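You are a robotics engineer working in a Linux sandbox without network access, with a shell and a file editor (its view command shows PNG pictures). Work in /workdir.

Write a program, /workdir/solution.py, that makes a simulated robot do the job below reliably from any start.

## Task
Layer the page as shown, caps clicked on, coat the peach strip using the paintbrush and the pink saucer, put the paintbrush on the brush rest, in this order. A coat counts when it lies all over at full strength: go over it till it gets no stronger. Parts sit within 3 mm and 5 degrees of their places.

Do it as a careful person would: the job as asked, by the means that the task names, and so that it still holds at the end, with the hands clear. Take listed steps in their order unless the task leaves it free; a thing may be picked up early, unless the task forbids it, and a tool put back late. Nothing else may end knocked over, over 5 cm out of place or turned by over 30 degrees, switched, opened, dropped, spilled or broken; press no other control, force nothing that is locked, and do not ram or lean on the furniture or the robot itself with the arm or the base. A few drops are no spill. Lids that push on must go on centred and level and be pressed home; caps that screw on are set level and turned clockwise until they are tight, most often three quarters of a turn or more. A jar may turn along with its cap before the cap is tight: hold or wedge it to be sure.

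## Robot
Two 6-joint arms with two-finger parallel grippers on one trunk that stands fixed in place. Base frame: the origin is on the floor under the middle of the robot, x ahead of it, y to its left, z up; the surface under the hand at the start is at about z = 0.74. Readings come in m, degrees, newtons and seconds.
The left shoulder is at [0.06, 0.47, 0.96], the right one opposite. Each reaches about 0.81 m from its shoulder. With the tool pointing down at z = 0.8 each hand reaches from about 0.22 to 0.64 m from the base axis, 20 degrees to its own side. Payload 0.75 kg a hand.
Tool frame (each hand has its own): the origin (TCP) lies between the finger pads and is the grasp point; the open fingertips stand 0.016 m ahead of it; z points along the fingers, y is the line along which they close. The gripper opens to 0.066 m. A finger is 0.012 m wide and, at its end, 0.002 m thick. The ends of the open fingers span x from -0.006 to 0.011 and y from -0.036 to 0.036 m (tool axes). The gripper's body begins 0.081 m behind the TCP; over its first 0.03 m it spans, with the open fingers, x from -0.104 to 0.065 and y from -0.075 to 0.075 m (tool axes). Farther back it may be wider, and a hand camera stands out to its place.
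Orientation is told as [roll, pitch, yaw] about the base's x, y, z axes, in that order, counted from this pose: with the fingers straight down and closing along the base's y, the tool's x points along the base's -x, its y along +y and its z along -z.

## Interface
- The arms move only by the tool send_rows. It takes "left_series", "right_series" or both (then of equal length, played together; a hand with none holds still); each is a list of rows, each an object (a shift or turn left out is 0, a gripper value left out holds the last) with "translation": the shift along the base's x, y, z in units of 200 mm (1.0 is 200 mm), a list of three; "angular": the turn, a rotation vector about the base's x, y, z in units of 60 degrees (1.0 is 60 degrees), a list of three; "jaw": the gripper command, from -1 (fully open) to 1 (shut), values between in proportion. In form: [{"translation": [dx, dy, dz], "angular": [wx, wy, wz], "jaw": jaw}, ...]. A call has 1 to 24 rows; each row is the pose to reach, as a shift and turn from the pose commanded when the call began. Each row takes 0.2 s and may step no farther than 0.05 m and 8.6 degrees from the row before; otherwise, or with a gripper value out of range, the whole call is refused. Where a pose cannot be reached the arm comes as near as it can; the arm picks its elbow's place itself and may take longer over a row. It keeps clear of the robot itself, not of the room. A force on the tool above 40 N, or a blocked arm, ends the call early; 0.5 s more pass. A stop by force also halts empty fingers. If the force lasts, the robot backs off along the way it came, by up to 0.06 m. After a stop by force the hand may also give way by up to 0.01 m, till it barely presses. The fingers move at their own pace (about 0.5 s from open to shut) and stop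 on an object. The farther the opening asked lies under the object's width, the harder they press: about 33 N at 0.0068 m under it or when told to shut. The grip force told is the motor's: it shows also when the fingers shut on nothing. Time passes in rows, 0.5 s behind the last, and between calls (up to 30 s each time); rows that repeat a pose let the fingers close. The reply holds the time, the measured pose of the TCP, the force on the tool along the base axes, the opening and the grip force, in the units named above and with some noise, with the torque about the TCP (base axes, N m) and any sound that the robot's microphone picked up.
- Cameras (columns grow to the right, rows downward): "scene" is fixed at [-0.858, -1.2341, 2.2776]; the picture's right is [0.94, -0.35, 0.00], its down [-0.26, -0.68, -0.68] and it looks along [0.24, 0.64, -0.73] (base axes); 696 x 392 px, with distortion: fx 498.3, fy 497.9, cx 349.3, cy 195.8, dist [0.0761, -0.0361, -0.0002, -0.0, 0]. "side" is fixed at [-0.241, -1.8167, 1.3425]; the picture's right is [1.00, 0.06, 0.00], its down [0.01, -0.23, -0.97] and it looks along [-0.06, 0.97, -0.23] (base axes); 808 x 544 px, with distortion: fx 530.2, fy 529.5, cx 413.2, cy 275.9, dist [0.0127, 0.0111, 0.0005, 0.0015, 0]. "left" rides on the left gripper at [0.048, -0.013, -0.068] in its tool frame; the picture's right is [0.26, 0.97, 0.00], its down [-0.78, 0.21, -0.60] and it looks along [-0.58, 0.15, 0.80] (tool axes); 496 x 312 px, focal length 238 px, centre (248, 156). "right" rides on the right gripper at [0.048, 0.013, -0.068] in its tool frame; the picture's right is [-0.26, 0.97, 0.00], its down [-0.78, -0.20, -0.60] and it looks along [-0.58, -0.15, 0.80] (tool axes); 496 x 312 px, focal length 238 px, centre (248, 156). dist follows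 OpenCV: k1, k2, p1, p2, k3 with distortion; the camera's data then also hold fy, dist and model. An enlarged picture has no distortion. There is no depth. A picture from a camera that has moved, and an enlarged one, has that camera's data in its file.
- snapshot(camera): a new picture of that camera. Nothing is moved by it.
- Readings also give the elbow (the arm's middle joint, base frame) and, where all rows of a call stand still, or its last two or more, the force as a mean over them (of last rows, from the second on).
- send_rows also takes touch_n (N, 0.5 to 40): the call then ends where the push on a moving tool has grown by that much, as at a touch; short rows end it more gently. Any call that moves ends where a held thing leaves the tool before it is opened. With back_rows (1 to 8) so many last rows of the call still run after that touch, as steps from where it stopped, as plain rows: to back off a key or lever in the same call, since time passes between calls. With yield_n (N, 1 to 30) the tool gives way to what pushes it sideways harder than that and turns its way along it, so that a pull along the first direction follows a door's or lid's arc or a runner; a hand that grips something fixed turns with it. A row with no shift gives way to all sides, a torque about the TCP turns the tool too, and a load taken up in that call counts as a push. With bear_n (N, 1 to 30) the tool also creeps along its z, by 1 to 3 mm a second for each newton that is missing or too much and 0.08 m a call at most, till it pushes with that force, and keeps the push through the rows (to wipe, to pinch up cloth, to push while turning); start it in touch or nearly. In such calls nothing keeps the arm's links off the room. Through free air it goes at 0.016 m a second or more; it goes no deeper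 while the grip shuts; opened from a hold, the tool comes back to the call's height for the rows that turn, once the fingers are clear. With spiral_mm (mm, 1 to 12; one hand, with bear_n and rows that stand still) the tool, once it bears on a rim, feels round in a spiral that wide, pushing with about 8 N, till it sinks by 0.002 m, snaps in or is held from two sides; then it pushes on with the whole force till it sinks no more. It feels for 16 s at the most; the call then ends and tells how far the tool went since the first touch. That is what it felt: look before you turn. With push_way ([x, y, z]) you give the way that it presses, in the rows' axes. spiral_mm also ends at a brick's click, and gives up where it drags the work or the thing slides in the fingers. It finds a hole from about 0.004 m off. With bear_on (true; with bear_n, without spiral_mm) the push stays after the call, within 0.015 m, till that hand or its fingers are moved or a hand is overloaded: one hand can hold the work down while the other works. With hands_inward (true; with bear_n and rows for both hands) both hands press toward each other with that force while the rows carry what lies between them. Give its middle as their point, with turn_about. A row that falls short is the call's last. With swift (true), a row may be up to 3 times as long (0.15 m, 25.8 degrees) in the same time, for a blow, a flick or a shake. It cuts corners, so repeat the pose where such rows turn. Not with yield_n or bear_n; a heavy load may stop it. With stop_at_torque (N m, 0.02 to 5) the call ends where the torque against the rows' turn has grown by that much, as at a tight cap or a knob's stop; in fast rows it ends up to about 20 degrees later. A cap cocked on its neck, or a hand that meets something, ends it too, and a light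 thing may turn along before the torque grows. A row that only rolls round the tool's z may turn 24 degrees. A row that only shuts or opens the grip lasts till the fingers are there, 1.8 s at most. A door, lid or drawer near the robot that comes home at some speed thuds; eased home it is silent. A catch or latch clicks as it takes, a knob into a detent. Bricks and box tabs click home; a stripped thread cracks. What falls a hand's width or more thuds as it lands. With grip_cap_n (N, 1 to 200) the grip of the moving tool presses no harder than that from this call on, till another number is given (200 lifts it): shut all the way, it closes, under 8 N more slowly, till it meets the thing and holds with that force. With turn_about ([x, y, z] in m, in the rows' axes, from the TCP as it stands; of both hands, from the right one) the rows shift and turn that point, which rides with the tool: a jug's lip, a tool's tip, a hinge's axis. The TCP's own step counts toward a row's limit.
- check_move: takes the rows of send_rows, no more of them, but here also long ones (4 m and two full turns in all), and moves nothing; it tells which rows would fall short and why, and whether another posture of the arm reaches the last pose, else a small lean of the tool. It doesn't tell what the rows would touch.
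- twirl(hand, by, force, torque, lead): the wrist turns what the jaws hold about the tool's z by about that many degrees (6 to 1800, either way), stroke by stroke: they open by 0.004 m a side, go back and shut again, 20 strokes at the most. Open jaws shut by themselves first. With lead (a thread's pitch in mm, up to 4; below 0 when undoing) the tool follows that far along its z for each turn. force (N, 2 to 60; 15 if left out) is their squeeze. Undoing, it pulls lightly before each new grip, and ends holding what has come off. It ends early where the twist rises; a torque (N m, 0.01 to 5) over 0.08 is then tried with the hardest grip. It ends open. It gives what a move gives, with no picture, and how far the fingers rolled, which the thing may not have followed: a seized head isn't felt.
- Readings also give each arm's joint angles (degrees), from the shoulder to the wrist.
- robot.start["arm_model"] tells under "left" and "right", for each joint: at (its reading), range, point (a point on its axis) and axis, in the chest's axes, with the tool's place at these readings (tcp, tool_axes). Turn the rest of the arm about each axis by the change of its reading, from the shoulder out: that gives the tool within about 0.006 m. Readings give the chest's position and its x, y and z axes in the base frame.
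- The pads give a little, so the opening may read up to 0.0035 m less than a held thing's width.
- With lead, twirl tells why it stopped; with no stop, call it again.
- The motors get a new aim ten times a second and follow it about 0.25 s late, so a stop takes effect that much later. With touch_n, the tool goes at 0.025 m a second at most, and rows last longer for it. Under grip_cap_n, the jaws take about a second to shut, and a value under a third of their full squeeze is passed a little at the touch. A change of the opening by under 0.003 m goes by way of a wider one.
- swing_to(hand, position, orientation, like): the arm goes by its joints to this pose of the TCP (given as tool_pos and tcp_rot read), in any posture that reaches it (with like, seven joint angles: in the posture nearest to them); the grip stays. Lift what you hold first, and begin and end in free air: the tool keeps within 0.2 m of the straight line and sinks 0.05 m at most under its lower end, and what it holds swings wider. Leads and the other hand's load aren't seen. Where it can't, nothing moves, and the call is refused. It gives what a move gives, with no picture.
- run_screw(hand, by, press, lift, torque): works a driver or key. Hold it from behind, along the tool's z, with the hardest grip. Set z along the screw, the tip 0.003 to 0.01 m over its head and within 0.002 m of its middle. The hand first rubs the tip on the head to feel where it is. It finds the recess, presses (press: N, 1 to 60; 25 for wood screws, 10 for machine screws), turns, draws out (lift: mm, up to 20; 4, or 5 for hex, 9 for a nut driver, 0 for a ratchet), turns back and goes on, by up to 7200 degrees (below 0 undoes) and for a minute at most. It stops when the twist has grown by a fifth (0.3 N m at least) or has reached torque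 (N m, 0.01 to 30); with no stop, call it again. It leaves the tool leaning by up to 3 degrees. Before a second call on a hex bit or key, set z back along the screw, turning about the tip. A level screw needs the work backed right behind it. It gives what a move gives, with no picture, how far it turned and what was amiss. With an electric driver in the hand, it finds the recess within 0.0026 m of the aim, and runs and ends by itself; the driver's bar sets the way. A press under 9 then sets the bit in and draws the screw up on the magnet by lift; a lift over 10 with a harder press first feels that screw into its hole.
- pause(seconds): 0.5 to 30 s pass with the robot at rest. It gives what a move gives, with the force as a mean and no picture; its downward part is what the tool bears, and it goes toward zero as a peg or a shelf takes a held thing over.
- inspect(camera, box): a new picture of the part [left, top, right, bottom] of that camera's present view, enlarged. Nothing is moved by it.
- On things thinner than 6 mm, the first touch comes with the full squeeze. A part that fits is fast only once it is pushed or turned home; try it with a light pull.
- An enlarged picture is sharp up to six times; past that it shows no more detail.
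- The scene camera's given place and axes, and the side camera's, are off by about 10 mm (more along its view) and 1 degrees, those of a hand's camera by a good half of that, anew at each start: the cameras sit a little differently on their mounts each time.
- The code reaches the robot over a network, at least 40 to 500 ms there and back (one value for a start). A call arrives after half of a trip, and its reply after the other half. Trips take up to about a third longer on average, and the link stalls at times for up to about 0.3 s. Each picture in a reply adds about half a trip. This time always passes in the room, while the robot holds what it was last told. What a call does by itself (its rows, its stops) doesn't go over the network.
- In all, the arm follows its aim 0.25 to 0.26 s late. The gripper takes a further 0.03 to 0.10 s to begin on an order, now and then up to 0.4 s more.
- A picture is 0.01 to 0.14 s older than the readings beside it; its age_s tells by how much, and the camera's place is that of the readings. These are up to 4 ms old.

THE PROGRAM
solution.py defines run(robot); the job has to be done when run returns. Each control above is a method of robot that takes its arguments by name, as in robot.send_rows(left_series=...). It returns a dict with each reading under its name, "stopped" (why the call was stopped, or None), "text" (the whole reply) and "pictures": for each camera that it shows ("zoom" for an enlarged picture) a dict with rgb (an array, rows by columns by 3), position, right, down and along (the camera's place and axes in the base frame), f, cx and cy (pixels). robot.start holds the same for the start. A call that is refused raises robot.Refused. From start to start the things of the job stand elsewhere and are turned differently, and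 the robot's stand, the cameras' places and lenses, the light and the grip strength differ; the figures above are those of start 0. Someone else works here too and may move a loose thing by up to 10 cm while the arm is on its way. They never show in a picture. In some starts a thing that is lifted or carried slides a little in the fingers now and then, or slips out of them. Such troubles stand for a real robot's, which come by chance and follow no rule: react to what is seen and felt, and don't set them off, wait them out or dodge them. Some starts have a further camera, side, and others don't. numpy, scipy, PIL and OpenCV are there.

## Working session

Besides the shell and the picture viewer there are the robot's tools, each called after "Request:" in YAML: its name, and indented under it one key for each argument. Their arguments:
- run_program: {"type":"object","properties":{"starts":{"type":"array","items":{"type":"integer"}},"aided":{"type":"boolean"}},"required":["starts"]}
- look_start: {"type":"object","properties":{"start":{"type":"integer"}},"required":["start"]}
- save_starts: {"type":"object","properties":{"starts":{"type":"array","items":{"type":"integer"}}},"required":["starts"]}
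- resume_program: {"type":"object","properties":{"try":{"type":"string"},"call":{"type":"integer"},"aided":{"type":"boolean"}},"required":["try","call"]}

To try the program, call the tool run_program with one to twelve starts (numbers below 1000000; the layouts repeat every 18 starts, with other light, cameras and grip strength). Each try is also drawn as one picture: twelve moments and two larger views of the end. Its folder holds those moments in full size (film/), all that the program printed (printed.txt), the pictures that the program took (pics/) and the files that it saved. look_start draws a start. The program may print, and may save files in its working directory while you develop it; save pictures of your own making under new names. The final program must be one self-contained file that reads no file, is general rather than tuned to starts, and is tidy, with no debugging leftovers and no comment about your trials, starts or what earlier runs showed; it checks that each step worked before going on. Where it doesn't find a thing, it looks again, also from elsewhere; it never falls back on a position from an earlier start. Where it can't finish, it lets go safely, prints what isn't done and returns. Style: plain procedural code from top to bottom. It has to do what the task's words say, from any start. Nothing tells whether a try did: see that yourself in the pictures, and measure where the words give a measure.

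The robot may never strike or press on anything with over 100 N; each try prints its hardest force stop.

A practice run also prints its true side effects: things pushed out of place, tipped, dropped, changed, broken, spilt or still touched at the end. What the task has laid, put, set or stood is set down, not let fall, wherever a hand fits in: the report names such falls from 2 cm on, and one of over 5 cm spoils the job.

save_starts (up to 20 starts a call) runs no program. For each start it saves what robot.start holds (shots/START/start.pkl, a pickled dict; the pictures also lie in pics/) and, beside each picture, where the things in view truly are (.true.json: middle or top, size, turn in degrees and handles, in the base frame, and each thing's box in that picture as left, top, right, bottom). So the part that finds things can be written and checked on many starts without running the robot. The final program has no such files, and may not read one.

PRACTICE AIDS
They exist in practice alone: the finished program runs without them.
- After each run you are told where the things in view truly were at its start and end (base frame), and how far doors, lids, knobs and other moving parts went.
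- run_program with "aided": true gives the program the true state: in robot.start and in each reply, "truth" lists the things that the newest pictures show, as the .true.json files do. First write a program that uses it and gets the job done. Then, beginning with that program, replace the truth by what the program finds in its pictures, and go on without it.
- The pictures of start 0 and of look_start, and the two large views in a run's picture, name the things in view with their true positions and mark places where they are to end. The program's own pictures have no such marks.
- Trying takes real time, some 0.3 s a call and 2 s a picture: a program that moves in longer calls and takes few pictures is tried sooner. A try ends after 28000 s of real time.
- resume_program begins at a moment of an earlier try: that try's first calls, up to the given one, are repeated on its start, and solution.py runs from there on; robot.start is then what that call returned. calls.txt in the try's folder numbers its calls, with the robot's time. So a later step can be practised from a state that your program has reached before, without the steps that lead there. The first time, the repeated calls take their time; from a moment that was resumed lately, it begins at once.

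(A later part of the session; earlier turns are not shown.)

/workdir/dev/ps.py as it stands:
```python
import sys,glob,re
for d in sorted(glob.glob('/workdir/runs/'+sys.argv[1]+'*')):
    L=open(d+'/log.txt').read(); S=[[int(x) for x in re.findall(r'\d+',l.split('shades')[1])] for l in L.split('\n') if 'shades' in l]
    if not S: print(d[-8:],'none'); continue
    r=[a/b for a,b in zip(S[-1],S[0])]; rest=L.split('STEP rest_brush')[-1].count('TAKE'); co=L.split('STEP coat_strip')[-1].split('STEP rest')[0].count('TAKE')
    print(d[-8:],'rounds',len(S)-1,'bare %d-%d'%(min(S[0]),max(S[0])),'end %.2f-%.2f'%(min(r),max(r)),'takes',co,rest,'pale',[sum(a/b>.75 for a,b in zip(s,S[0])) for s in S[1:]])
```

Request:
run_program:
  starts: [147,148,149,150,151,152,153,154,155,156,157,158]
  aided: true

```text
start 147: the program ran to its end; ended at 1087 s after 511 calls; force stops 0; side effects: none; picture: runs/101_start147/film.png
truly, at the start (base frame, m): blue strip middle [0.54, 0.275, 0.763], turned -90.0 degrees; blue strip middle [0.54, -0.1, 0.763], turned -90.0 degrees; black strip middle [0.54, 0.355, 0.763], turned -90.0 degrees; black strip middle [0.54, 0.425, 0.763], turned -90.0 degrees; peach strip middle [0.54, 0.188, 0.763], turned -90.0 degrees; post cap middle [0.555, -0.377, 0.747], turned 3.0 degrees; post cap middle [0.545, -0.157, 0.755], turned 103.0 degrees; post cap middle [0.36, -0.288, 0.746], turned 61.0 degrees; post cap middle [0.416, -0.14, 0.755], turned 175.0 degrees; post cap middle [0.621, -0.222, 0.755], turned -116.0 degrees; paintbrush middle [0.517, -0.187, 0.756], turned -36.0 degrees; pink saucer middle [0.665, -0.299, 0.755], turned 25.0 degrees; brush rest top [0.515, -0.185, 0.765], turned 90.0 degrees;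 journal with brass posts middle [0.54, 0.05, 0.765], turned -90.0 degrees; brown work board middle [0.54, 0.05, 0.755], turned -90.0 degrees; paintbrush bristles middle [0.602, -0.249, 0.754], turned to 0.1 degrees (shut -45.0, open 45.0)
truly, at the end (base frame, m): blue strip middle [0.539, 0.09, 0.763], turned -90.0 degrees; blue strip middle [0.539, 0.009, 0.763], turned -90.0 degrees; black strip middle [0.539, 0.089, 0.767], turned -90.0 degrees; black strip middle [0.539, 0.01, 0.767], turned -90.0 degrees; peach strip middle [0.539, 0.049, 0.771], turned -90.0 degrees; post cap middle [0.454, 0.05, 0.78], turned 156.0 degrees; post cap middle [0.626, 0.05, 0.78], turned -16.0 degrees; post cap middle [0.626, 0.01, 0.776], turned 142.0 degrees; post cap middle [0.453, 0.09, 0.776], turned 77.0 degrees; post cap middle [0.625, 0.09, 0.776], turned -151.0 degrees; post cap middle [0.454, 0.01, 0.776], turned -77.0 degrees; paintbrush middle [0.515, -0.186, 0.771], turned -1.0 degrees; pink saucer middle [0.665, -0.299, 0.755], turned 25.0 degrees; brush rest top [0.515, -0.185, 0.765], turned 90.0 degrees
truly, parts that move: paintbrush bristles turns from -45 (shut) to 45 (open) degrees: 0.1 at the start, -20.1 to 0.1 on the way, 0.1 at the end
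[198] SETBACK a cap doesn't click on its post
[216] SETBACK the cap has moved

start 148: the program ran to its end; ended at 718 s after 417 calls; force stops 0; side effects: none; picture: runs/101_start148/film.png
truly, at the start (base frame, m): blue strip middle [0.54, 0.175, 0.763], turned -90.0 degrees; blue strip middle [0.54, -0.2, 0.763], turned -90.0 degrees; black strip middle [0.54, 0.255, 0.763], turned -90.0 degrees; black strip middle [0.54, 0.325, 0.763], turned -90.0 degrees; peach strip middle [0.54, 0.088, 0.763], turned -90.0 degrees; post cap middle [0.402, -0.341, 0.755], turned 114.0 degrees; post cap middle [0.608, -0.264, 0.755], turned -167.0 degrees; post cap middle [0.354, -0.07, 0.746], turned -26.0 degrees; post cap middle [0.571, -0.253, 0.755], turned 94.0 degrees; post cap middle [0.443, -0.146, 0.755], turned -25.0 degrees; post cap middle [0.407, -0.379, 0.755], turned -78.0 degrees; paintbrush middle [0.517, -0.285, 0.77], turned 0.0 degrees; pink saucer middle [0.682, -0.378, 0.755], turned -63.0 degrees; brush rest top [0.515, -0.285, 0.765], turned 90.0 degrees; paintbrush bristles middle [0.622, -0.285, 0.771], turned to 0.1 degrees (shut -45.0, open 45.0); journal with brass posts middle [0.54, -0.05, 0.765], turned -90.0 degrees
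truly, at the end (base frame, m): blue strip middle [0.541, -0.01, 0.763], turned -90.0 degrees; blue strip middle [0.541, -0.089, 0.763], turned -90.0 degrees; black strip middle [0.541, -0.089, 0.767], turned -90.0 degrees; black strip middle [0.541, -0.009, 0.767], turned -90.0 degrees; peach strip middle [0.541, -0.049, 0.771], turned -91.0 degrees; post cap middle [0.455, -0.009, 0.776], turned -172.0 degrees; post cap middle [0.455, -0.049, 0.78], turned -35.0 degrees; post cap middle [0.627, -0.009, 0.776], turned -101.0 degrees; post cap middle [0.627, -0.049, 0.78], turned -163.0 degrees; post cap middle [0.626, -0.089, 0.776], turned -77.0 degrees; post cap middle [0.454, -0.089, 0.776], turned -51.0 degrees; paintbrush middle [0.515, -0.285, 0.77], turned -1.0 degrees; pink saucer middle [0.682, -0.378, 0.755], turned -63.0 degrees; brush rest top [0.515, -0.285, 0.765], turned 90.0 degrees
truly, parts that move: paintbrush bristles turns from -45 (shut) to 45 (open) degrees: 0.1 at the start, -20.8 to 0.1 on the way, 0.1 at the end
[189] SETBACK a cap doesn't go on its post

start 149: the program ran to its end; ended at 1150 s after 522 calls; force stops 0; side effects: none; picture: runs/101_start149/film.png
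truly, at the start (base frame, m): blue strip middle [0.49, 0.325, 0.763], turned -90.0 degrees; blue strip middle [0.49, -0.05, 0.763], turned -90.0 degrees; black strip middle [0.49, 0.405, 0.763], turned -90.0 degrees; black strip middle [0.49, 0.475, 0.763], turned -90.0 degrees; peach strip middle [0.49, 0.238, 0.763], turned -90.0 degrees; post cap middle [0.35, -0.151, 0.755], turned -38.0 degrees; post cap middle [0.459, -0.158, 0.755], turned 164.0 degrees; post cap middle [0.345, -0.277, 0.755], turned -168.0 degrees; post cap middle [0.482, -0.416, 0.746], turned -142.0 degrees; post cap middle [0.635, -0.116, 0.755], turned 89.0 degrees; post cap middle [0.476, 0.0, 0.755], turned -128.0 degrees; paintbrush middle [0.573, -0.146, 0.756], turned -142.0 degrees; pink saucer middle [0.522, -0.335, 0.752], turned 40.0 degrees; brush rest top [0.465, -0.135, 0.765], turned 90.0 degrees; journal with brass posts middle [0.49, 0.1, 0.765], turned -90.0 degrees; brown work board middle [0.49, 0.1, 0.755], turned -90.0 degrees
truly, at the end (base frame, m): blue strip middle [0.49, 0.139, 0.763], turned -90.0 degrees; blue strip middle [0.49, 0.06, 0.763], turned -90.0 degrees; black strip middle [0.49, 0.14, 0.767], turned -90.0 degrees; black strip middle [0.49, 0.06, 0.767], turned -90.0 degrees; peach strip middle [0.489, 0.1, 0.771], turned -89.0 degrees; post cap middle [0.576, 0.06, 0.776], turned -12.0 degrees; post cap middle [0.404, 0.06, 0.776], turned -169.0 degrees; post cap middle [0.404, 0.14, 0.776], turned -147.0 degrees; post cap middle [0.404, 0.1, 0.78], turned -81.0 degrees; post cap middle [0.576, 0.1, 0.78], turned 111.0 degrees; post cap middle [0.576, 0.14, 0.776], turned -142.0 degrees; paintbrush middle [0.465, -0.133, 0.771], turned 0.0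 degrees; pink saucer middle [0.522, -0.336, 0.752], turned 39.0 degrees; brush rest top [0.465, -0.135, 0.765], turned 90.0 degrees
truly, parts that move: paintbrush bristles turns from -45 (shut) to 45 (open) degrees: 0.1 at the start, -21.7 to 0.1 on the way, 0.1 at the end
[114] SETBACK the blue strip doesn't go over its posts
[260] SETBACK the cap has moved

start 150: the program ran to its end; ended at 793 s after 424 calls; force stops 0; side effects: none; picture: runs/101_start150/film.png
truly, at the start (base frame, m): blue strip middle [0.49, 0.225, 0.763], turned -90.0 degrees; blue strip middle [0.49, -0.15, 0.763], turned -90.0 degrees; black strip middle [0.49, 0.305, 0.763], turned -90.0 degrees; black strip middle [0.49, 0.375, 0.763], turned -90.0 degrees; peach strip middle [0.49, 0.138, 0.763], turned -90.0 degrees; post cap middle [0.325, -0.012, 0.746], turned 132.0 degrees; post cap middle [0.351, -0.262, 0.755], turned 68.0 degrees; post cap middle [0.482, -0.477, 0.746], turned -177.0 degrees; post cap middle [0.361, -0.354, 0.755], turned 15.0 degrees; post cap middle [0.469, -0.222, 0.755], turned 47.0 degrees; post cap middle [0.376, -0.481, 0.746], turned -81.0 degrees; paintbrush middle [0.449, -0.259, 0.761], turned 94.0 degrees; pink saucer middle [0.596, -0.29, 0.755], turned 135.0 degrees; brush rest top [0.465, -0.235, 0.765], turned 90.0 degrees; paintbrush bristles middle [0.442, -0.155, 0.771], turned to 0.1 degrees (shut -45.0, open 45.0); journal with brass posts middle [0.49, 0.0, 0.765], turned -90.0 degrees
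truly, at the end (base frame, m): blue strip middle [0.489, 0.04, 0.763], turned -90.0 degrees; blue strip middle [0.489, -0.04, 0.763], turned -90.0 degrees; black strip middle [0.49, 0.039, 0.767], turned -90.0 degrees; black strip middle [0.49, -0.04, 0.767], turned -90.0 degrees; peach strip middle [0.49, -0.001, 0.771], turned -90.0 degrees; post cap middle [0.576, 0.039, 0.776], turned 78.0 degrees; post cap middle [0.404, -0.04, 0.776], turned 145.0 degrees; post cap middle [0.404, 0.04, 0.776], turned -89.0 degrees; post cap middle [0.404, 0.0, 0.78], turned 123.0 degrees; post cap middle [0.576, -0.041, 0.776], turned 116.0 degrees; post cap middle [0.576, -0.001, 0.78], turned 10.0 degrees; paintbrush middle [0.464, -0.235, 0.771], turned -1.0 degrees; pink saucer middle [0.596, -0.29, 0.755], turned 135.0 degrees; brush rest top [0.465, -0.235, 0.765], turned 90.0 degrees; paintbrush bristles middle [0.569, -0.237, 0.772], turned to 0.1 degrees (shut -45.0, open 45.0)
truly, parts that move: paintbrush bristles turns from -45 (shut) to 45 (open) degrees: 0.1 at the start, -19 to 0.1 on the way, 0.1 at the end

start 151: the program ran to its end; ended at 843 s after 443 calls; force stops 0; side effects: none; picture: runs/101_start151/film.png
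truly, at the start (base frame, m): blue strip middle [0.44, 0.225, 0.763], turned -90.0 degrees; blue strip middle [0.44, -0.15, 0.763], turned -90.0 degrees; black strip middle [0.44, 0.305, 0.763], turned -90.0 degrees; black strip middle [0.44, 0.375, 0.763], turned -90.0 degrees; peach strip middle [0.44, 0.138, 0.763], turned -90.0 degrees; post cap middle [0.598, -0.164, 0.747], turned -90.0 degrees; post cap middle [0.282, -0.367, 0.746], turned -81.0 degrees; post cap middle [0.27, -0.086, 0.746], turned 153.0 degrees; post cap middle [0.435, -0.28, 0.755], turned 103.0 degrees; post cap middle [0.501, -0.371, 0.755], turned -179.0 degrees; post cap middle [0.258, -0.231, 0.746], turned 174.0 degrees; paintbrush middle [0.507, -0.238, 0.768], turned -178.0 degrees; pink saucer middle [0.536, -0.257, 0.755], turned -26.0 degrees; brush rest top [0.415, -0.235, 0.765], turned 90.0 degrees; paintbrush bristles middle [0.403, -0.242, 0.774], turned to 0.1 degrees (shut -45.0, open 45.0); journal with brass posts middle [0.44, 0.0, 0.765], turned -90.0 degrees
truly, at the end (base frame, m): blue strip middle [0.439, 0.04, 0.763], turned -90.0 degrees; blue strip middle [0.44, -0.04, 0.763], turned -90.0 degrees; black strip middle [0.441, 0.039, 0.767], turned -90.0 degrees; black strip middle [0.44, -0.04, 0.767], turned -90.0 degrees; peach strip middle [0.44, -0.001, 0.771], turned -90.0 degrees; post cap middle [0.354, 0.0, 0.78], turned -145.0 degrees; post cap middle [0.526, -0.001, 0.78], turned 150.0 degrees; post cap middle [0.526, 0.039, 0.776], turned -121.0 degrees; post cap middle [0.354, 0.04, 0.776], turned 166.0 degrees; post cap middle [0.526, -0.041, 0.776], turned -103.0 degrees; post cap middle [0.354, -0.04, 0.776], turned 86.0 degrees; paintbrush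 middle [0.415, -0.235, 0.77], turned -1.0 degrees; pink saucer middle [0.536, -0.257, 0.755], turned -26.0 degrees; brush rest top [0.415, -0.235, 0.765], turned 90.0 degrees; paintbrush bristles middle [0.52, -0.236, 0.771], turned to 0.1 degrees (shut -45.0, open 45.0)
truly, parts that move: paintbrush bristles turns from -45 (shut) to 45 (open) degrees: 0.1 at the start, -23.3 to 0.1 on the way, 0.1 at the end

start 152: the program ran to its end; ended at 1034 s after 498 calls; force stops 0; side effects: none; picture: runs/101_start152/film.png
truly, at the start (base frame, m): blue strip middle [0.44, 0.275, 0.763], turned -90.0 degrees; blue strip middle [0.44, -0.1, 0.763], turned -90.0 degrees; black strip middle [0.44, 0.355, 0.763], turned -90.0 degrees; black strip middle [0.44, 0.425, 0.763], turned -90.0 degrees; peach strip middle [0.44, 0.188, 0.763], turned -90.0 degrees; post cap middle [0.342, -0.16, 0.755], turned -129.0 degrees; post cap middle [0.609, -0.109, 0.746], turned -122.0 degrees; post cap middle [0.45, -0.047, 0.755], turned -80.0 degrees; post cap middle [0.611, -0.286, 0.746], turned -39.0 degrees; post cap middle [0.5, -0.435, 0.746], turned -55.0 degrees; post cap middle [0.442, -0.427, 0.746], turned 128.0 degrees; paintbrush middle [0.509, -0.177, 0.764], turned 2.0 degrees; pink saucer middle [0.523, -0.314, 0.755], turned 86.0 degrees; brush rest top [0.415, -0.185, 0.765], turned 90.0 degrees; journal with brass posts middle [0.44, 0.05, 0.765], turned -90.0 degrees; brown work board middle [0.44, 0.05, 0.755], turned -90.0 degrees
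truly, at the end (base frame, m): blue strip middle [0.44, 0.09, 0.763], turned -90.0 degrees; blue strip middle [0.44, 0.01, 0.763], turned -90.0 degrees; black strip middle [0.44, 0.091, 0.767], turned -90.0 degrees; black strip middle [0.441, 0.01, 0.767], turned -90.0 degrees; peach strip middle [0.439, 0.05, 0.771], turned -91.0 degrees; post cap middle [0.526, 0.009, 0.776], turned -71.0 degrees; post cap middle [0.526, 0.049, 0.78], turned 7.0 degrees; post cap middle [0.526, 0.089, 0.776], turned -82.0 degrees; post cap middle [0.354, 0.05, 0.78], turned -155.0 degrees; post cap middle [0.354, 0.09, 0.776], turned 75.0 degrees; post cap middle [0.354, 0.01, 0.776], turned -148.0 degrees; paintbrush middle [0.415, -0.185, 0.771], turned -1.0 degrees; pink saucer middle [0.523, -0.314, 0.755], turned 86.0 degrees; brush rest top [0.415, -0.185, 0.765], turned 90.0 degrees
truly, parts that move: paintbrush bristles turns from -45 (shut) to 45 (open) degrees: 0.1 at the start, -16.2 to 0.1 on the way, 0.1 at the end
[189] SETBACK a cap doesn't go on its post

start 153: the program ran to its end; ended at 957 s after 468 calls; force stops 0; side effects: none; picture: runs/101_start153/film.png
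truly, at the start (base frame, m): blue strip middle [0.44, 0.325, 0.763], turned -90.0 degrees; blue strip middle [0.44, -0.05, 0.763], turned -90.0 degrees; black strip middle [0.44, 0.405, 0.763], turned -90.0 degrees; black strip middle [0.44, 0.475, 0.763], turned -90.0 degrees; peach strip middle [0.44, 0.238, 0.763], turned -90.0 degrees; post cap middle [0.583, -0.092, 0.755], turned 61.0 degrees; post cap middle [0.302, 0.048, 0.755], turned 56.0 degrees; post cap middle [0.316, -0.366, 0.746], turned 112.0 degrees; post cap middle [0.258, -0.305, 0.746], turned 6.0 degrees; post cap middle [0.431, -0.181, 0.755], turned -144.0 degrees; post cap middle [0.528, -0.142, 0.755], turned 1.0 degrees; paintbrush middle [0.479, -0.097, 0.768], turned -91.0 degrees; pink saucer middle [0.543, -0.258, 0.755], turned -5.0 degrees; brush rest top [0.415, -0.135, 0.765], turned 90.0 degrees; journal with brass posts middle [0.44, 0.1, 0.765], turned -90.0 degrees; brown work board middle [0.44, 0.1, 0.755], turned -90.0 degrees
truly, at the end (base frame, m): blue strip middle [0.439, 0.14, 0.763], turned -90.0 degrees; blue strip middle [0.44, 0.059, 0.763], turned -90.0 degrees; black strip middle [0.44, 0.14, 0.767], turned -90.0 degrees; black strip middle [0.439, 0.06, 0.767], turned -90.0 degrees; peach strip middle [0.439, 0.1, 0.771], turned -90.0 degrees; post cap middle [0.526, 0.1, 0.78], turned 140.0 degrees; post cap middle [0.526, 0.14, 0.776], turned 21.0 degrees; post cap middle [0.354, 0.059, 0.776], turned 76.0 degrees; post cap middle [0.354, 0.099, 0.78], turned -20.0 degrees; post cap middle [0.526, 0.06, 0.776], turned -84.0 degrees; post cap middle [0.354, 0.139, 0.776], turned 42.0 degrees; paintbrush middle [0.416, -0.133, 0.771], turned 0.0 degrees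; pink saucer middle [0.543, -0.258, 0.755], turned -5.0 degrees; brush rest top [0.415, -0.135, 0.765], turned 90.0 degrees; journal with brass posts middle [0.44, 0.1, 0.765], turned -90.0 degrees; paintbrush bristles middle [0.52, -0.133, 0.772], turned to 0.1 degrees (shut -45.0, open 45.0)
truly, parts that move: paintbrush bristles turns from -45 (shut) to 45 (open) degrees: -1.2 at the start, -21.8 to 0.1 on the way, 0.1 at the end
[319] SETBACK the cap has moved

start 154: the program ran to its end; ended at 1144 s after 590 calls; force stops 0; side effects: none; picture: runs/101_start154/film.png
truly, at the start (base frame, m): blue strip middle [0.49, 0.325, 0.763], turned -90.0 degrees; blue strip middle [0.49, -0.05, 0.763], turned -90.0 degrees; black strip middle [0.49, 0.405, 0.763], turned -90.0 degrees; black strip middle [0.49, 0.475, 0.763], turned -90.0 degrees; peach strip middle [0.49, 0.238, 0.763], turned -90.0 degrees; post cap middle [0.605, -0.196, 0.755], turned 157.0 degrees; post cap middle [0.307, -0.286, 0.746], turned 145.0 degrees; post cap middle [0.426, -0.168, 0.755], turned 41.0 degrees; post cap middle [0.363, 0.017, 0.755], turned -173.0 degrees; post cap middle [0.557, 0.001, 0.755], turned -44.0 degrees; post cap middle [0.322, -0.182, 0.746], turned -65.0 degrees; paintbrush middle [0.467, -0.135, 0.77], turned 0.0 degrees; pink saucer middle [0.441, -0.41, 0.746], turned -107.0 degrees; brush rest top [0.465, -0.135, 0.765], turned 90.0 degrees; journal with brass posts middle [0.49, 0.1, 0.765], turned -90.0 degrees; brown work board middle [0.49, 0.1, 0.755], turned -90.0 degrees
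truly, at the end (base frame, m): blue strip middle [0.49, 0.139, 0.763], turned -90.0 degrees; blue strip middle [0.49, 0.059, 0.763], turned -90.0 degrees; black strip middle [0.489, 0.14, 0.767], turned -90.0 degrees; black strip middle [0.49, 0.06, 0.767], turned -90.0 degrees; peach strip middle [0.49, 0.1, 0.771], turned -89.0 degrees; post cap middle [0.404, 0.059, 0.776], turned -173.0 degrees; post cap middle [0.576, 0.1, 0.78], turned -173.0 degrees; post cap middle [0.404, 0.139, 0.776], turned -3.0 degrees; post cap middle [0.576, 0.14, 0.776], turned 142.0 degrees; post cap middle [0.576, 0.06, 0.776], turned -12.0 degrees; post cap middle [0.404, 0.099, 0.78], turned -37.0 degrees; paintbrush middle [0.466, -0.138, 0.77], turned -1.0 degrees; pink saucer middle [0.441, -0.41, 0.746], turned -107.0 degrees; brush rest top [0.465, -0.135, 0.765], turned 90.0 degrees
truly, parts that move: paintbrush bristles turns from -45 (shut) to 45 (open) degrees: 0.1 at the start, -18.1 to 0.1 on the way, 0.1 at the end
[102] SETBACK the blue strip doesn't go over its posts
[203] SETBACK the cap has moved

start 155: the program ran to its end; ended at 869 s after 444 calls; force stops 0; side effects: none; picture: runs/101_start155/film.png
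truly, at the start (base frame, m): blue strip middle [0.49, 0.275, 0.763], turned -90.0 degrees; blue strip middle [0.49, -0.1, 0.763], turned -90.0 degrees; black strip middle [0.49, 0.355, 0.763], turned -90.0 degrees; black strip middle [0.49, 0.425, 0.763], turned -90.0 degrees; peach strip middle [0.49, 0.188, 0.763], turned -90.0 degrees; post cap middle [0.357, -0.423, 0.746], turned -149.0 degrees; post cap middle [0.412, -0.217, 0.755], turned -72.0 degrees; post cap middle [0.347, -0.052, 0.755], turned -47.0 degrees; post cap middle [0.555, -0.05, 0.755], turned -117.0 degrees; post cap middle [0.508, -0.421, 0.746], turned 11.0 degrees; post cap middle [0.418, -0.049, 0.755], turned 71.0 degrees; paintbrush middle [0.467, -0.185, 0.77], turned 0.0 degrees; pink saucer middle [0.466, -0.317, 0.755], turned -73.0 degrees; brush rest top [0.465, -0.185, 0.765], turned 90.0 degrees; journal with brass posts middle [0.49, 0.05, 0.765], turned -90.0 degrees; brown work board middle [0.49, 0.05, 0.755], turned -90.0 degrees
truly, at the end (base frame, m): blue strip middle [0.49, 0.09, 0.763], turned -90.0 degrees; blue strip middle [0.49, 0.01, 0.763], turned -90.0 degrees; black strip middle [0.489, 0.09, 0.767], turned -90.0 degrees; black strip middle [0.489, 0.01, 0.767], turned -90.0 degrees; peach strip middle [0.49, 0.05, 0.771], turned -90.0 degrees; post cap middle [0.404, 0.05, 0.78], turned -24.0 degrees; post cap middle [0.576, 0.05, 0.78], turned -63.0 degrees; post cap middle [0.576, 0.09, 0.776], turned -35.0 degrees; post cap middle [0.404, 0.09, 0.776], turned -132.0 degrees; post cap middle [0.404, 0.01, 0.776], turned 61.0 degrees; post cap middle [0.576, 0.01, 0.776], turned 115.0 degrees; paintbrush middle [0.466, -0.187, 0.77], turned 0.0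 degrees; pink saucer middle [0.466, -0.317, 0.755], turned -73.0 degrees; brush rest top [0.465, -0.185, 0.765], turned 90.0 degrees; paintbrush bristles middle [0.571, -0.188, 0.772], turned to 0.1 degrees (shut -45.0, open 45.0)
truly, parts that move: paintbrush bristles turns from -45 (shut) to 45 (open) degrees: 0.1 at the start, -33.2 to 0.1 on the way, 0.1 at the end
[103] SETBACK something has slipped from the fingers
[112] SETBACK the black strip has moved
[142] SETBACK the fingers missed the black strip

start 156: the program ran to its end; ended at 848 s after 441 calls; force stops 0; side effects: none; picture: runs/101_start156/film.png
truly, at the start (base frame, m): blue strip middle [0.49, 0.225, 0.763], turned -90.0 degrees; blue strip middle [0.49, -0.15, 0.763], turned -90.0 degrees; black strip middle [0.49, 0.305, 0.763], turned -90.0 degrees; black strip middle [0.49, 0.375, 0.763], turned -90.0 degrees; peach strip middle [0.49, 0.138, 0.763], turned -90.0 degrees; post cap middle [0.454, -0.234, 0.755], turned 68.0 degrees; post cap middle [0.421, -0.501, 0.746], turned -67.0 degrees; post cap middle [0.404, -0.207, 0.755], turned -119.0 degrees; post cap middle [0.544, -0.367, 0.755], turned 110.0 degrees; post cap middle [0.63, -0.235, 0.755], turned 103.0 degrees; post cap middle [0.479, -0.39, 0.755], turned 75.0 degrees; paintbrush middle [0.377, -0.25, 0.761], turned 50.0 degrees; pink saucer middle [0.625, -0.353, 0.755], turned 136.0 degrees; brush rest top [0.465, -0.235, 0.765], turned 90.0 degrees; paintbrush bristles middle [0.444, -0.17, 0.773], turned to 0.1 degrees (shut -45.0, open 45.0); journal with brass posts middle [0.49, 0.0, 0.765], turned -90.0 degrees
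truly, at the end (base frame, m): blue strip middle [0.49, 0.039, 0.763], turned -90.0 degrees; blue strip middle [0.489, -0.04, 0.763], turned -90.0 degrees; black strip middle [0.49, 0.039, 0.767], turned -90.0 degrees; black strip middle [0.489, -0.04, 0.767], turned -90.0 degrees; peach strip middle [0.489, 0.0, 0.771], turned -90.0 degrees; post cap middle [0.404, 0.0, 0.78], turned 106.0 degrees; post cap middle [0.576, -0.001, 0.78], turned 22.0 degrees; post cap middle [0.576, 0.039, 0.776], turned -9.0 degrees; post cap middle [0.404, 0.04, 0.776], turned -176.0 degrees; post cap middle [0.576, -0.041, 0.776], turned 133.0 degrees; post cap middle [0.404, -0.04, 0.776], turned 115.0 degrees; paintbrush middle [0.465, -0.234, 0.77], turned 0.0 degrees; pink saucer middle [0.625, -0.353, 0.755], turned 136.0 degrees; brush rest top [0.465, -0.235, 0.765], turned 90.0 degrees; paintbrush bristles middle [0.569, -0.235, 0.771], turned to 0.1 degrees (shut -45.0, open 45.0)
truly, parts that move: paintbrush bristles turns from -45 (shut) to 45 (open) degrees: 0.1 at the start, -26 to 0.1 on the way, 0.1 at the end
[327] SETBACK something has slipped from the fingers

start 157: the program ran to its end; ended at 827 s after 461 calls; force stops 0; side effects: none; picture: runs/101_start157/film.png
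truly, at the start (base frame, m): blue strip middle [0.54, 0.375, 0.763], turned -90.0 degrees; blue strip middle [0.54, 0.0, 0.763], turned -90.0 degrees; black strip middle [0.54, 0.455, 0.763], turned -90.0 degrees; black strip middle [0.54, 0.525, 0.763], turned -90.0 degrees; peach strip middle [0.54, 0.288, 0.763], turned -90.0 degrees; post cap middle [0.364, 0.009, 0.746], turned 94.0 degrees; post cap middle [0.425, -0.262, 0.755], turned 142.0 degrees; post cap middle [0.362, 0.115, 0.746], turned -33.0 degrees; post cap middle [0.431, -0.106, 0.755], turned 98.0 degrees; post cap middle [0.561, -0.125, 0.755], turned -168.0 degrees; paintbrush middle [0.482, -0.06, 0.768], turned -38.0 degrees; pink saucer middle [0.573, -0.202, 0.755], turned -112.0 degrees; brush rest top [0.515, -0.085, 0.765], turned 90.0 degrees; paintbrush bristles middle [0.564, -0.124, 0.764], turned to -0.3 degrees (shut -45.0, open 45.0)
truly, at the end (base frame, m): blue strip middle [0.539, 0.19, 0.763], turned -90.0 degrees; blue strip middle [0.54, 0.109, 0.763], turned -90.0 degrees; black strip middle [0.539, 0.19, 0.767], turned -90.0 degrees; black strip middle [0.539, 0.109, 0.767], turned -90.0 degrees; peach strip middle [0.539, 0.15, 0.771], turned -89.0 degrees; post cap middle [0.453, 0.11, 0.776], turned -106.0 degrees; post cap middle [0.625, 0.11, 0.776], turned 104.0 degrees; post cap middle [0.453, 0.15, 0.78], turned -137.0 degrees; post cap middle [0.625, 0.19, 0.776], turned 6.0 degrees; post cap middle [0.453, 0.19, 0.776], turned 74.0 degrees; post cap middle [0.625, 0.15, 0.78], turned -153.0 degrees; paintbrush middle [0.516, -0.086, 0.771], turned -2.0 degrees; pink saucer middle [0.573, -0.202, 0.755], turned -112.0 degrees; brush rest top [0.515,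 -0.085, 0.765], turned 90.0 degrees; journal with brass posts middle [0.539, 0.15, 0.765], turned -90.0 degrees; brown work board middle [0.54, 0.15, 0.755], turned -90.0 degrees
truly, parts that move: paintbrush bristles turns from -45 (shut) to 45 (open) degrees: -0.3 at the start, -22.8 to 0.1 on the way, 0.1 at the end
[180] SETBACK the cap has moved

start 158: the program ran to its end; ended at 780 s after 410 calls; force stops 0; side effects: none; picture: runs/101_start158/film.png
truly, at the start (base frame, m): blue strip middle [0.44, 0.375, 0.763], turned -90.0 degrees; blue strip middle [0.44, 0.0, 0.763], turned -90.0 degrees; black strip middle [0.44, 0.455, 0.763], turned -90.0 degrees; black strip middle [0.44, 0.525, 0.763], turned -90.0 degrees; peach strip middle [0.44, 0.288, 0.763], turned -90.0 degrees; post cap middle [0.256, -0.195, 0.746], turned -147.0 degrees; post cap middle [0.39, -0.261, 0.755], turned -16.0 degrees; post cap middle [0.309, -0.262, 0.755], turned -159.0 degrees; post cap middle [0.314, -0.056, 0.755], turned 66.0 degrees; post cap middle [0.299, -0.203, 0.755], turned -5.0 degrees; post cap middle [0.584, 0.015, 0.755], turned 67.0 degrees; paintbrush middle [0.417, -0.085, 0.77], turned 0.0 degrees; pink saucer middle [0.508, -0.239, 0.755], turned -80.0 degrees; brush rest top [0.415, -0.085, 0.765], turned 90.0 degrees; paintbrush bristles middle [0.522, -0.085, 0.771], turned to 0.1 degrees (shut -45.0, open 45.0); journal with brass posts middle [0.44, 0.15, 0.765], turned -90.0 degrees
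truly, at the end (base frame, m): blue strip middle [0.439, 0.19, 0.763], turned -90.0 degrees; blue strip middle [0.44, 0.11, 0.763], turned -90.0 degrees; black strip middle [0.44, 0.19, 0.767], turned -90.0 degrees; black strip middle [0.44, 0.11, 0.767], turned -90.0 degrees; peach strip middle [0.439, 0.15, 0.771], turned -90.0 degrees; post cap middle [0.354, 0.19, 0.776], turned 118.0 degrees; post cap middle [0.354, 0.15, 0.78], turned 28.0 degrees; post cap middle [0.526, 0.15, 0.78], turned -107.0 degrees; post cap middle [0.526, 0.19, 0.776], turned 70.0 degrees; post cap middle [0.354, 0.11, 0.776], turned 70.0 degrees; post cap middle [0.526, 0.11, 0.776], turned 26.0 degrees; paintbrush middle [0.415, -0.084, 0.771], turned -1.0 degrees; pink saucer middle [0.508, -0.239, 0.755], turned -80.0 degrees; brush rest top [0.415, -0.085, 0.765], turned 90.0 degrees; journal with brass posts middle [0.44, 0.15, 0.765], turned -90.0 degrees; brown work board middle [0.44, 0.15, 0.755], turned -90.0 degrees
truly, parts that move: paintbrush bristles turns from -45 (shut) to 45 (open) degrees: 0.1 at the start, -19.5 to 0.1 on the way, 0.1 at the end
```

```bash
cd /workdir/dev; grep -A60 "STEP rest_brush" ../runs/101_start154/log.txt | cut -c1-160; sed -n '/^def plan_laying/,$p' ../src/85_brush.py; for r in ../runs/101_*; do echo $r $(grep -A200 "STEP rest_brush" $r/log.txt | grep -c "let go"); done; python ps.py 101 | cut -c1-200
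```

```text
[513] STEP rest_brush [] t=981
[515]   settle 0.8 mm 1
  [516] let go [ -41.  -230.4   37.7] F [0.3, 0.0, 4.5] None w 0.0084 28.0
  [521] sight right True [-0.7 -1.9 -0.4 -0.3  0.  -0. ] left [-0.7 -1.9 -0.2 -0.3  0.  -0. ]
[521]   loc see_brush brush [ 1.8 -0.1  0.1 -1.3 -0.5 -0.1] 113 0.86 True
[521]   loc see_brush brush [ 0.3  0.6  0.5 -9.9 -1.   1.2] 93 0.71 True
[521]   loc see_brush brush [ 0.4 -0.4  0.2  8.7 -0.6 -0.8] 96 0.73 True
[521] TAKE right brush [ -22 -233   30] tilt 0 yaw 0 pitch 50 w 0.03 score 4.08
[523]   loc see_before_g brush [ 0.9  0.6  0.7 -0.3 -0.4 -0.2] 69 0.73 True
[524]   settle 1.1 mm 0
[526]   settle 0.2 mm 1
[527]   held 0.0086 [-1.8  0.7  0.3  0.4 -0.4 -0.1]
[531] SHOWN loaded True grip [-19   4   7] pitch 49.7 roll -30 w 0.0086
[532] T shown pivot [   8 -117   68] bend 0.1 slope 25 pitch 50.0 roll -33 err [-0.2 -0.9 -0.6]
[533]   settle 1.6 mm 0
  [534] let go [ -43.  -232.6   38.9] F [-0.3, -0.1, 1.8] None w 0.0086 28.2
  [539] sight right True [-0.8 -1.8 -0.1 -0.3  0.  -0.1] left [-0.8 -1.7 -0.1 -0.3  0.  -0.1]
[539]   loc see_brush brush [ 3.2 -3.   0.4 13.4 -0.6 -0.2] 98 0.75 True
[539]   loc see_brush brush [  1.6  -3.8   1.2 -15.7  -1.2   1. ] 114 0.88 True
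[539]   loc see_brush brush [-1.2 -4.2 -0.6  8.6 -1.7 -2.3] 105 0.80 True
[539] TAKE right brush [ -22 -237   28] tilt 39 yaw 0 pitch 1 w 0.03 score 2.45
  [541] sight right False [0. 0. 0. 0. 0. 0.] left [0. 0. 0. 0. 0. 0.]
[541]   loc see_before_g brush [-0.5  0.2  0.8 -0.1 -0.2  0.7] 105 0.76 True
[543]   settle 0.6 mm 1
[545]   settle 0.9 mm 1
[546]   held 0.0096 [ 1.7 -0.2 -1.6  0.1 -0.6 -0.4]
[548]   settle 1.4 mm 1
  [549] let go [  -0.8 -349.5   25.7] F [-0.7, -1.0, -0.6] None w 0.0096 28.0
[553]   loc see_brush brush [-2.6  2.6 -0.5  1.  -0.   0.5] 119 0.88 True
[553]   loc see_brush brush [-3.4  2.1 -1.9 -8.  -0.4  1.5] 95 0.74 True
[553]   loc see_brush brush [-2.5  3.3  0.7  7.7 -0.4  0.3] 99 0.77 True
[553] TAKE right brush [ -20 -342   16] tilt 1 yaw -14 pitch 43 w 0.03 score 3.74
[555]   loc see_before_g brush [ 2.7  0.5  0.5 -0.1 -0.3 -0.4] 73 0.74 True
[556]   settle 1.2 mm 0
[558]   settle 0.4 mm 1
[559]   held 0.0084 [-1.3  0.7  2.1  0.3 -0.3  0.2]
  [562] sight left True [-1.3  0.9  0.2  0.1  0.1  0.1] left [-1.3  0.9  0.2  0.1  0.1  0.1]
[563] SHOWN loaded True grip [-19   4   7] pitch 44.6 roll -30 w 0.0086
[564] T shown pivot [  10 -116   72] bend 0.1 slope 25 pitch 45.0 roll -33 err [-0.7 -0.4 -0.6]
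[565]   settle 2.0 mm 0
  [566] let go [ -27.6 -144.2   34.7] F [-0.8, 0.0, 0.2] None w 0.0086 28.2
  [571] sight right True [ 1.7 -0.6 -0.5 -0.  -0.4  0. ] left [ 1.6 -0.5 -0.5 -0.  -0.4  0. ]
[571]   loc see_brush brush [-0.3  0.5  0.2 -0.7 -1.  -0.3] 112 0.85 True
[571]   loc see_brush brush [-0.9  0.8  0.1 -4.5 -1.8  1.5] 97 0.75 True
[571]   loc see_brush brush [-0.6  0.4  0.2  9.4 -0.9 -2. ] 95 0.74 True
[571] TAKE right brush [  -9 -146   26] tilt 0 yaw 0 pitch 49 w 0.03 score 4.08
  [573] sight right True [ 0.1 -1.2  1.4 -0.2 -0.1 -0. ] left [ 0.4 -1.1  1.2 -0.2 -0.  -0. ]
[573]   loc see_before_g brush [ 0.8  0.4  0.3 -0.2 -0.3 -0.2] 74 0.77 True
[574]   settle 1.7 mm 0
[576]   settle 0.6 mm 1
[577]   held 0.0084 [-1.4  0.5  0.9  0.3 -0.3 -0.1]
[581] SHOWN loaded True grip [-21   4   7] pitch 49.7 roll -30 w 0.0084
[582] T shown pivot [  12 -114   67] bend 0.1 slope 25 pitch 50.1 roll -30 err [-0.4 -0.5 -1.1]
[583]   settle 1.3 mm 0
  [584] let go [ -44.8 -233.1   38.6] F [-1.8, -2.6, 2.6] None w 0.0084 27.6
  [589] sight right True [-0.6 -1.8 -0.2 -0.3  0.  -0.1] left [-0.6 -1.8 -0.1 -0.3  0.  -0.1]
[589]   loc see_brush brush [ 2.9 -3.3  0.6 10.8 -0.4 -0.5] 97 0.73 True
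[589]   loc see_brush brush [  0.8  -3.9   1.4 -14.7  -1.4   0.9] 115 0.89 True
[589]   loc see_brush brush [ 0.5 -4.7 -0.5  9.8 -2.1 -3. ] 105 0.80 True
CKPT  589
[589] STEP withdraw [] t=1138
def plan_laying(frame, grip, heights):
    """The best pose of the tool to lay the brush there, so nearly flat that it settles flat; None if there is none."""
    plans, points = [], hand_points(BRUSH_RELEASE)
    for askew, drop in product((0, 0.3, 0.6), (1, 2.5, 4, 7)):
        tool = shifted(frame @ rolled(grip, -askew * roll_of(grip)), drop * MM * UP)
        plans.append(Record(score=ease(world.right, tool, points, heights) - askew - drop / 5, tool=tool))
    return best(plans)


def lay_brush(frame):
    arm = world.right
    plan = plan_laying(frame, arm.grip, relief(world.brush))
    if not plan:
        raise Setback("the paintbrush has shifted in the fingers")
    set_down(arm, plan.tool, BRUSH_RELEASE)
    see_brush()


def see_brush():
    """Find the brush anew from above. It may have rolled onto another side of its handle."""
    brush, doubt = world.brush, np.r_[4 * MM, 3 * MM, MM, 5 * DEG, 2 * DEG, 3 * DEG]
    view = look_at(world.right, brush.pose[:3, 3], 0.22)
    fits = [locate([view], brush, level_brush(brush.pose) @ pose(rotation=rx(roll * DEG)), doubt, 9) for roll in (0, 55, -55)]
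    fit = max(fits, key=lambda fit: fit.count - 10 * tilt(fit.pose))
    brush.pose, brush.lost = fit.pose, not fit.seen
    if tilt(brush.pose) < 30 * DEG:
        lay_flat(brush)
    seek(brush)


def carrying_grips(heights):
    """Grips with which the brush can be taken from level ground and laid across the empty supports of a strip."""
    grips = brush_grips((0.015, 0, -0.015, -0.076), (15, 30, 45), SHALLOW)
    for grip in grips:
        layings = [plan_laying(ON_SUPPORTS, rolled(grip.tool, roll), heights) for roll in (-30, 30)]
        grip.score += min(laying.score if laying else -3 for laying in layings) - 12 * abs(grip.x - 0.005)
    return [grip for grip in grips if plan_laying(ON_SUPPORTS, grip.tool, heights)]


def clear_places(heights):
    """Poses in which the brush would lie flat, with a score for how far it is from all else."""
    bare = [cv2.distanceTransform(np.uint8(abs(heights[0] - ground) < MM), cv2.DIST_L2, 3) * CELL for ground in (BOARD_TOP, 0)]
    places = []
    for x, y, yaw in product(np.arange(-0.08, 0.101, 0.02), np.arange(-0.54, -0.19, 0.015), range(-45, 106, 15)):
        for ground, clearances in zip((BOARD_TOP, 0), bare):
            frame = brush_pose([x, y, ground + 6.5 * MM], yaw * DEG)
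            ends = carry(frame, np.linspace([-0.096, 0, 0], BRUSH_TIP, 12))
            clearance = height_at(clearances, ends).min()
            if clearance > 0.014 and abs(ends[:, 0]).max() < 0.17 and ends[:, 1].min() > -0.56:
                places.append((min(clearance, 0.04) * 60, frame))
    return sorted(places, key=lambda pair: -pair[0])


def move_brush_aside():
    """Lay the brush flat on a clear spot."""
    brush, arm = world.brush, world.right
    seek(brush)
    grips = brush_grips((0.015, 0, 0.03, -0.02, 0.045, -0.04), (0, 15, -15, 30, -30), (7.5 * MM, *SHALLOW), (1, -1))
    for grip in grips:
        grip.score -= 15 * abs(grip.x - 0.015) + abs(grip.pitch) / 40 + 0.4 * grip.score
    heights, points, plans = relief(brush), hand_points(BRUSH_OPENING), []
    takes = rate_grips(brush.pose, grips, heights)[:10]
    later_grips = sorted(carrying_grips(relief(brush, *world.strips, *world.caps)), key=lambda grip: -grip.score)[:6]
    for clear, frame in clear_places(heights)[:80]:
        for later, plan in product(rate_grips(frame, later_grips, heights)[:1], takes):
            goal = frame @ plan.grip.tool
            goal = shifted(goal, max(1.5 * MM, frame[2, 3] - 5.5 * MM - carry(goal, FINGER_TIP)[:, 2].min()) * UP)
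            plans.append(Record(score=plan.score + clear + later.score + ease(arm, goal, points, heights), take=plan, goal=goal))
    plan = best(plans)
    if not plan:
        raise Trouble("the paintbrush can't be gripped")
    take(plan.take)
    set_down(arm, plan.goal, BRUSH_OPENING)
    see_brush()
../runs/101_start147 1
../runs/101_start148 1
../runs/101_start149 1
../runs/101_start150 1
../runs/101_start151 1
../runs/101_start152 1
../runs/101_start153 1
../runs/101_start154 5
../runs/101_start155 1
../runs/101_start156 1
../runs/101_start157 1
../runs/101_start158 1
start147 rounds 4 bare 99-109 end 0.55-0.61 takes 2 0 pale [14, 7, 0, 0]
start148 rounds 3 bare 99-110 end 0.53-0.62 takes 1 0 pale [6, 0, 0]
start149 rounds 4 bare 99-107 end 0.53-0.62 takes 2 0 pale [5, 2, 0, 0]
start150 rounds 4 bare 99-111 end 0.55-0.64 takes 2 0 pale [14, 7, 0, 0]
start151 rounds 3 bare 99-107 end 0.55-0.63 takes 2 0 pale [9, 0, 0]
start152 rounds 3 bare 100-109 end 0.53-0.61 takes 2 0 pale [6, 0, 0]
start153 rounds 3 bare 100-109 end 0.53-0.61 takes 2 0 pale [8, 0, 0]
start154 rounds 4 bare 100-108 end 0.53-0.62 takes 1 4 pale [5, 1, 0, 0]
start155 rounds 3 bare 99-108 end 0.53-0.61 takes 1 0 pale [8, 0, 0]
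start156 rounds 3 bare 99-109 end 0.52-0.60 takes 4 0 pale [6, 0, 0]
start157 rounds 4 bare 99-109 end 0.54-0.62 takes 1 0 pale [14, 7, 0, 0]
start158 rounds 3 bare 100-108 end 0.53-0.60 takes 1 0 pale [14, 0, 0]
```

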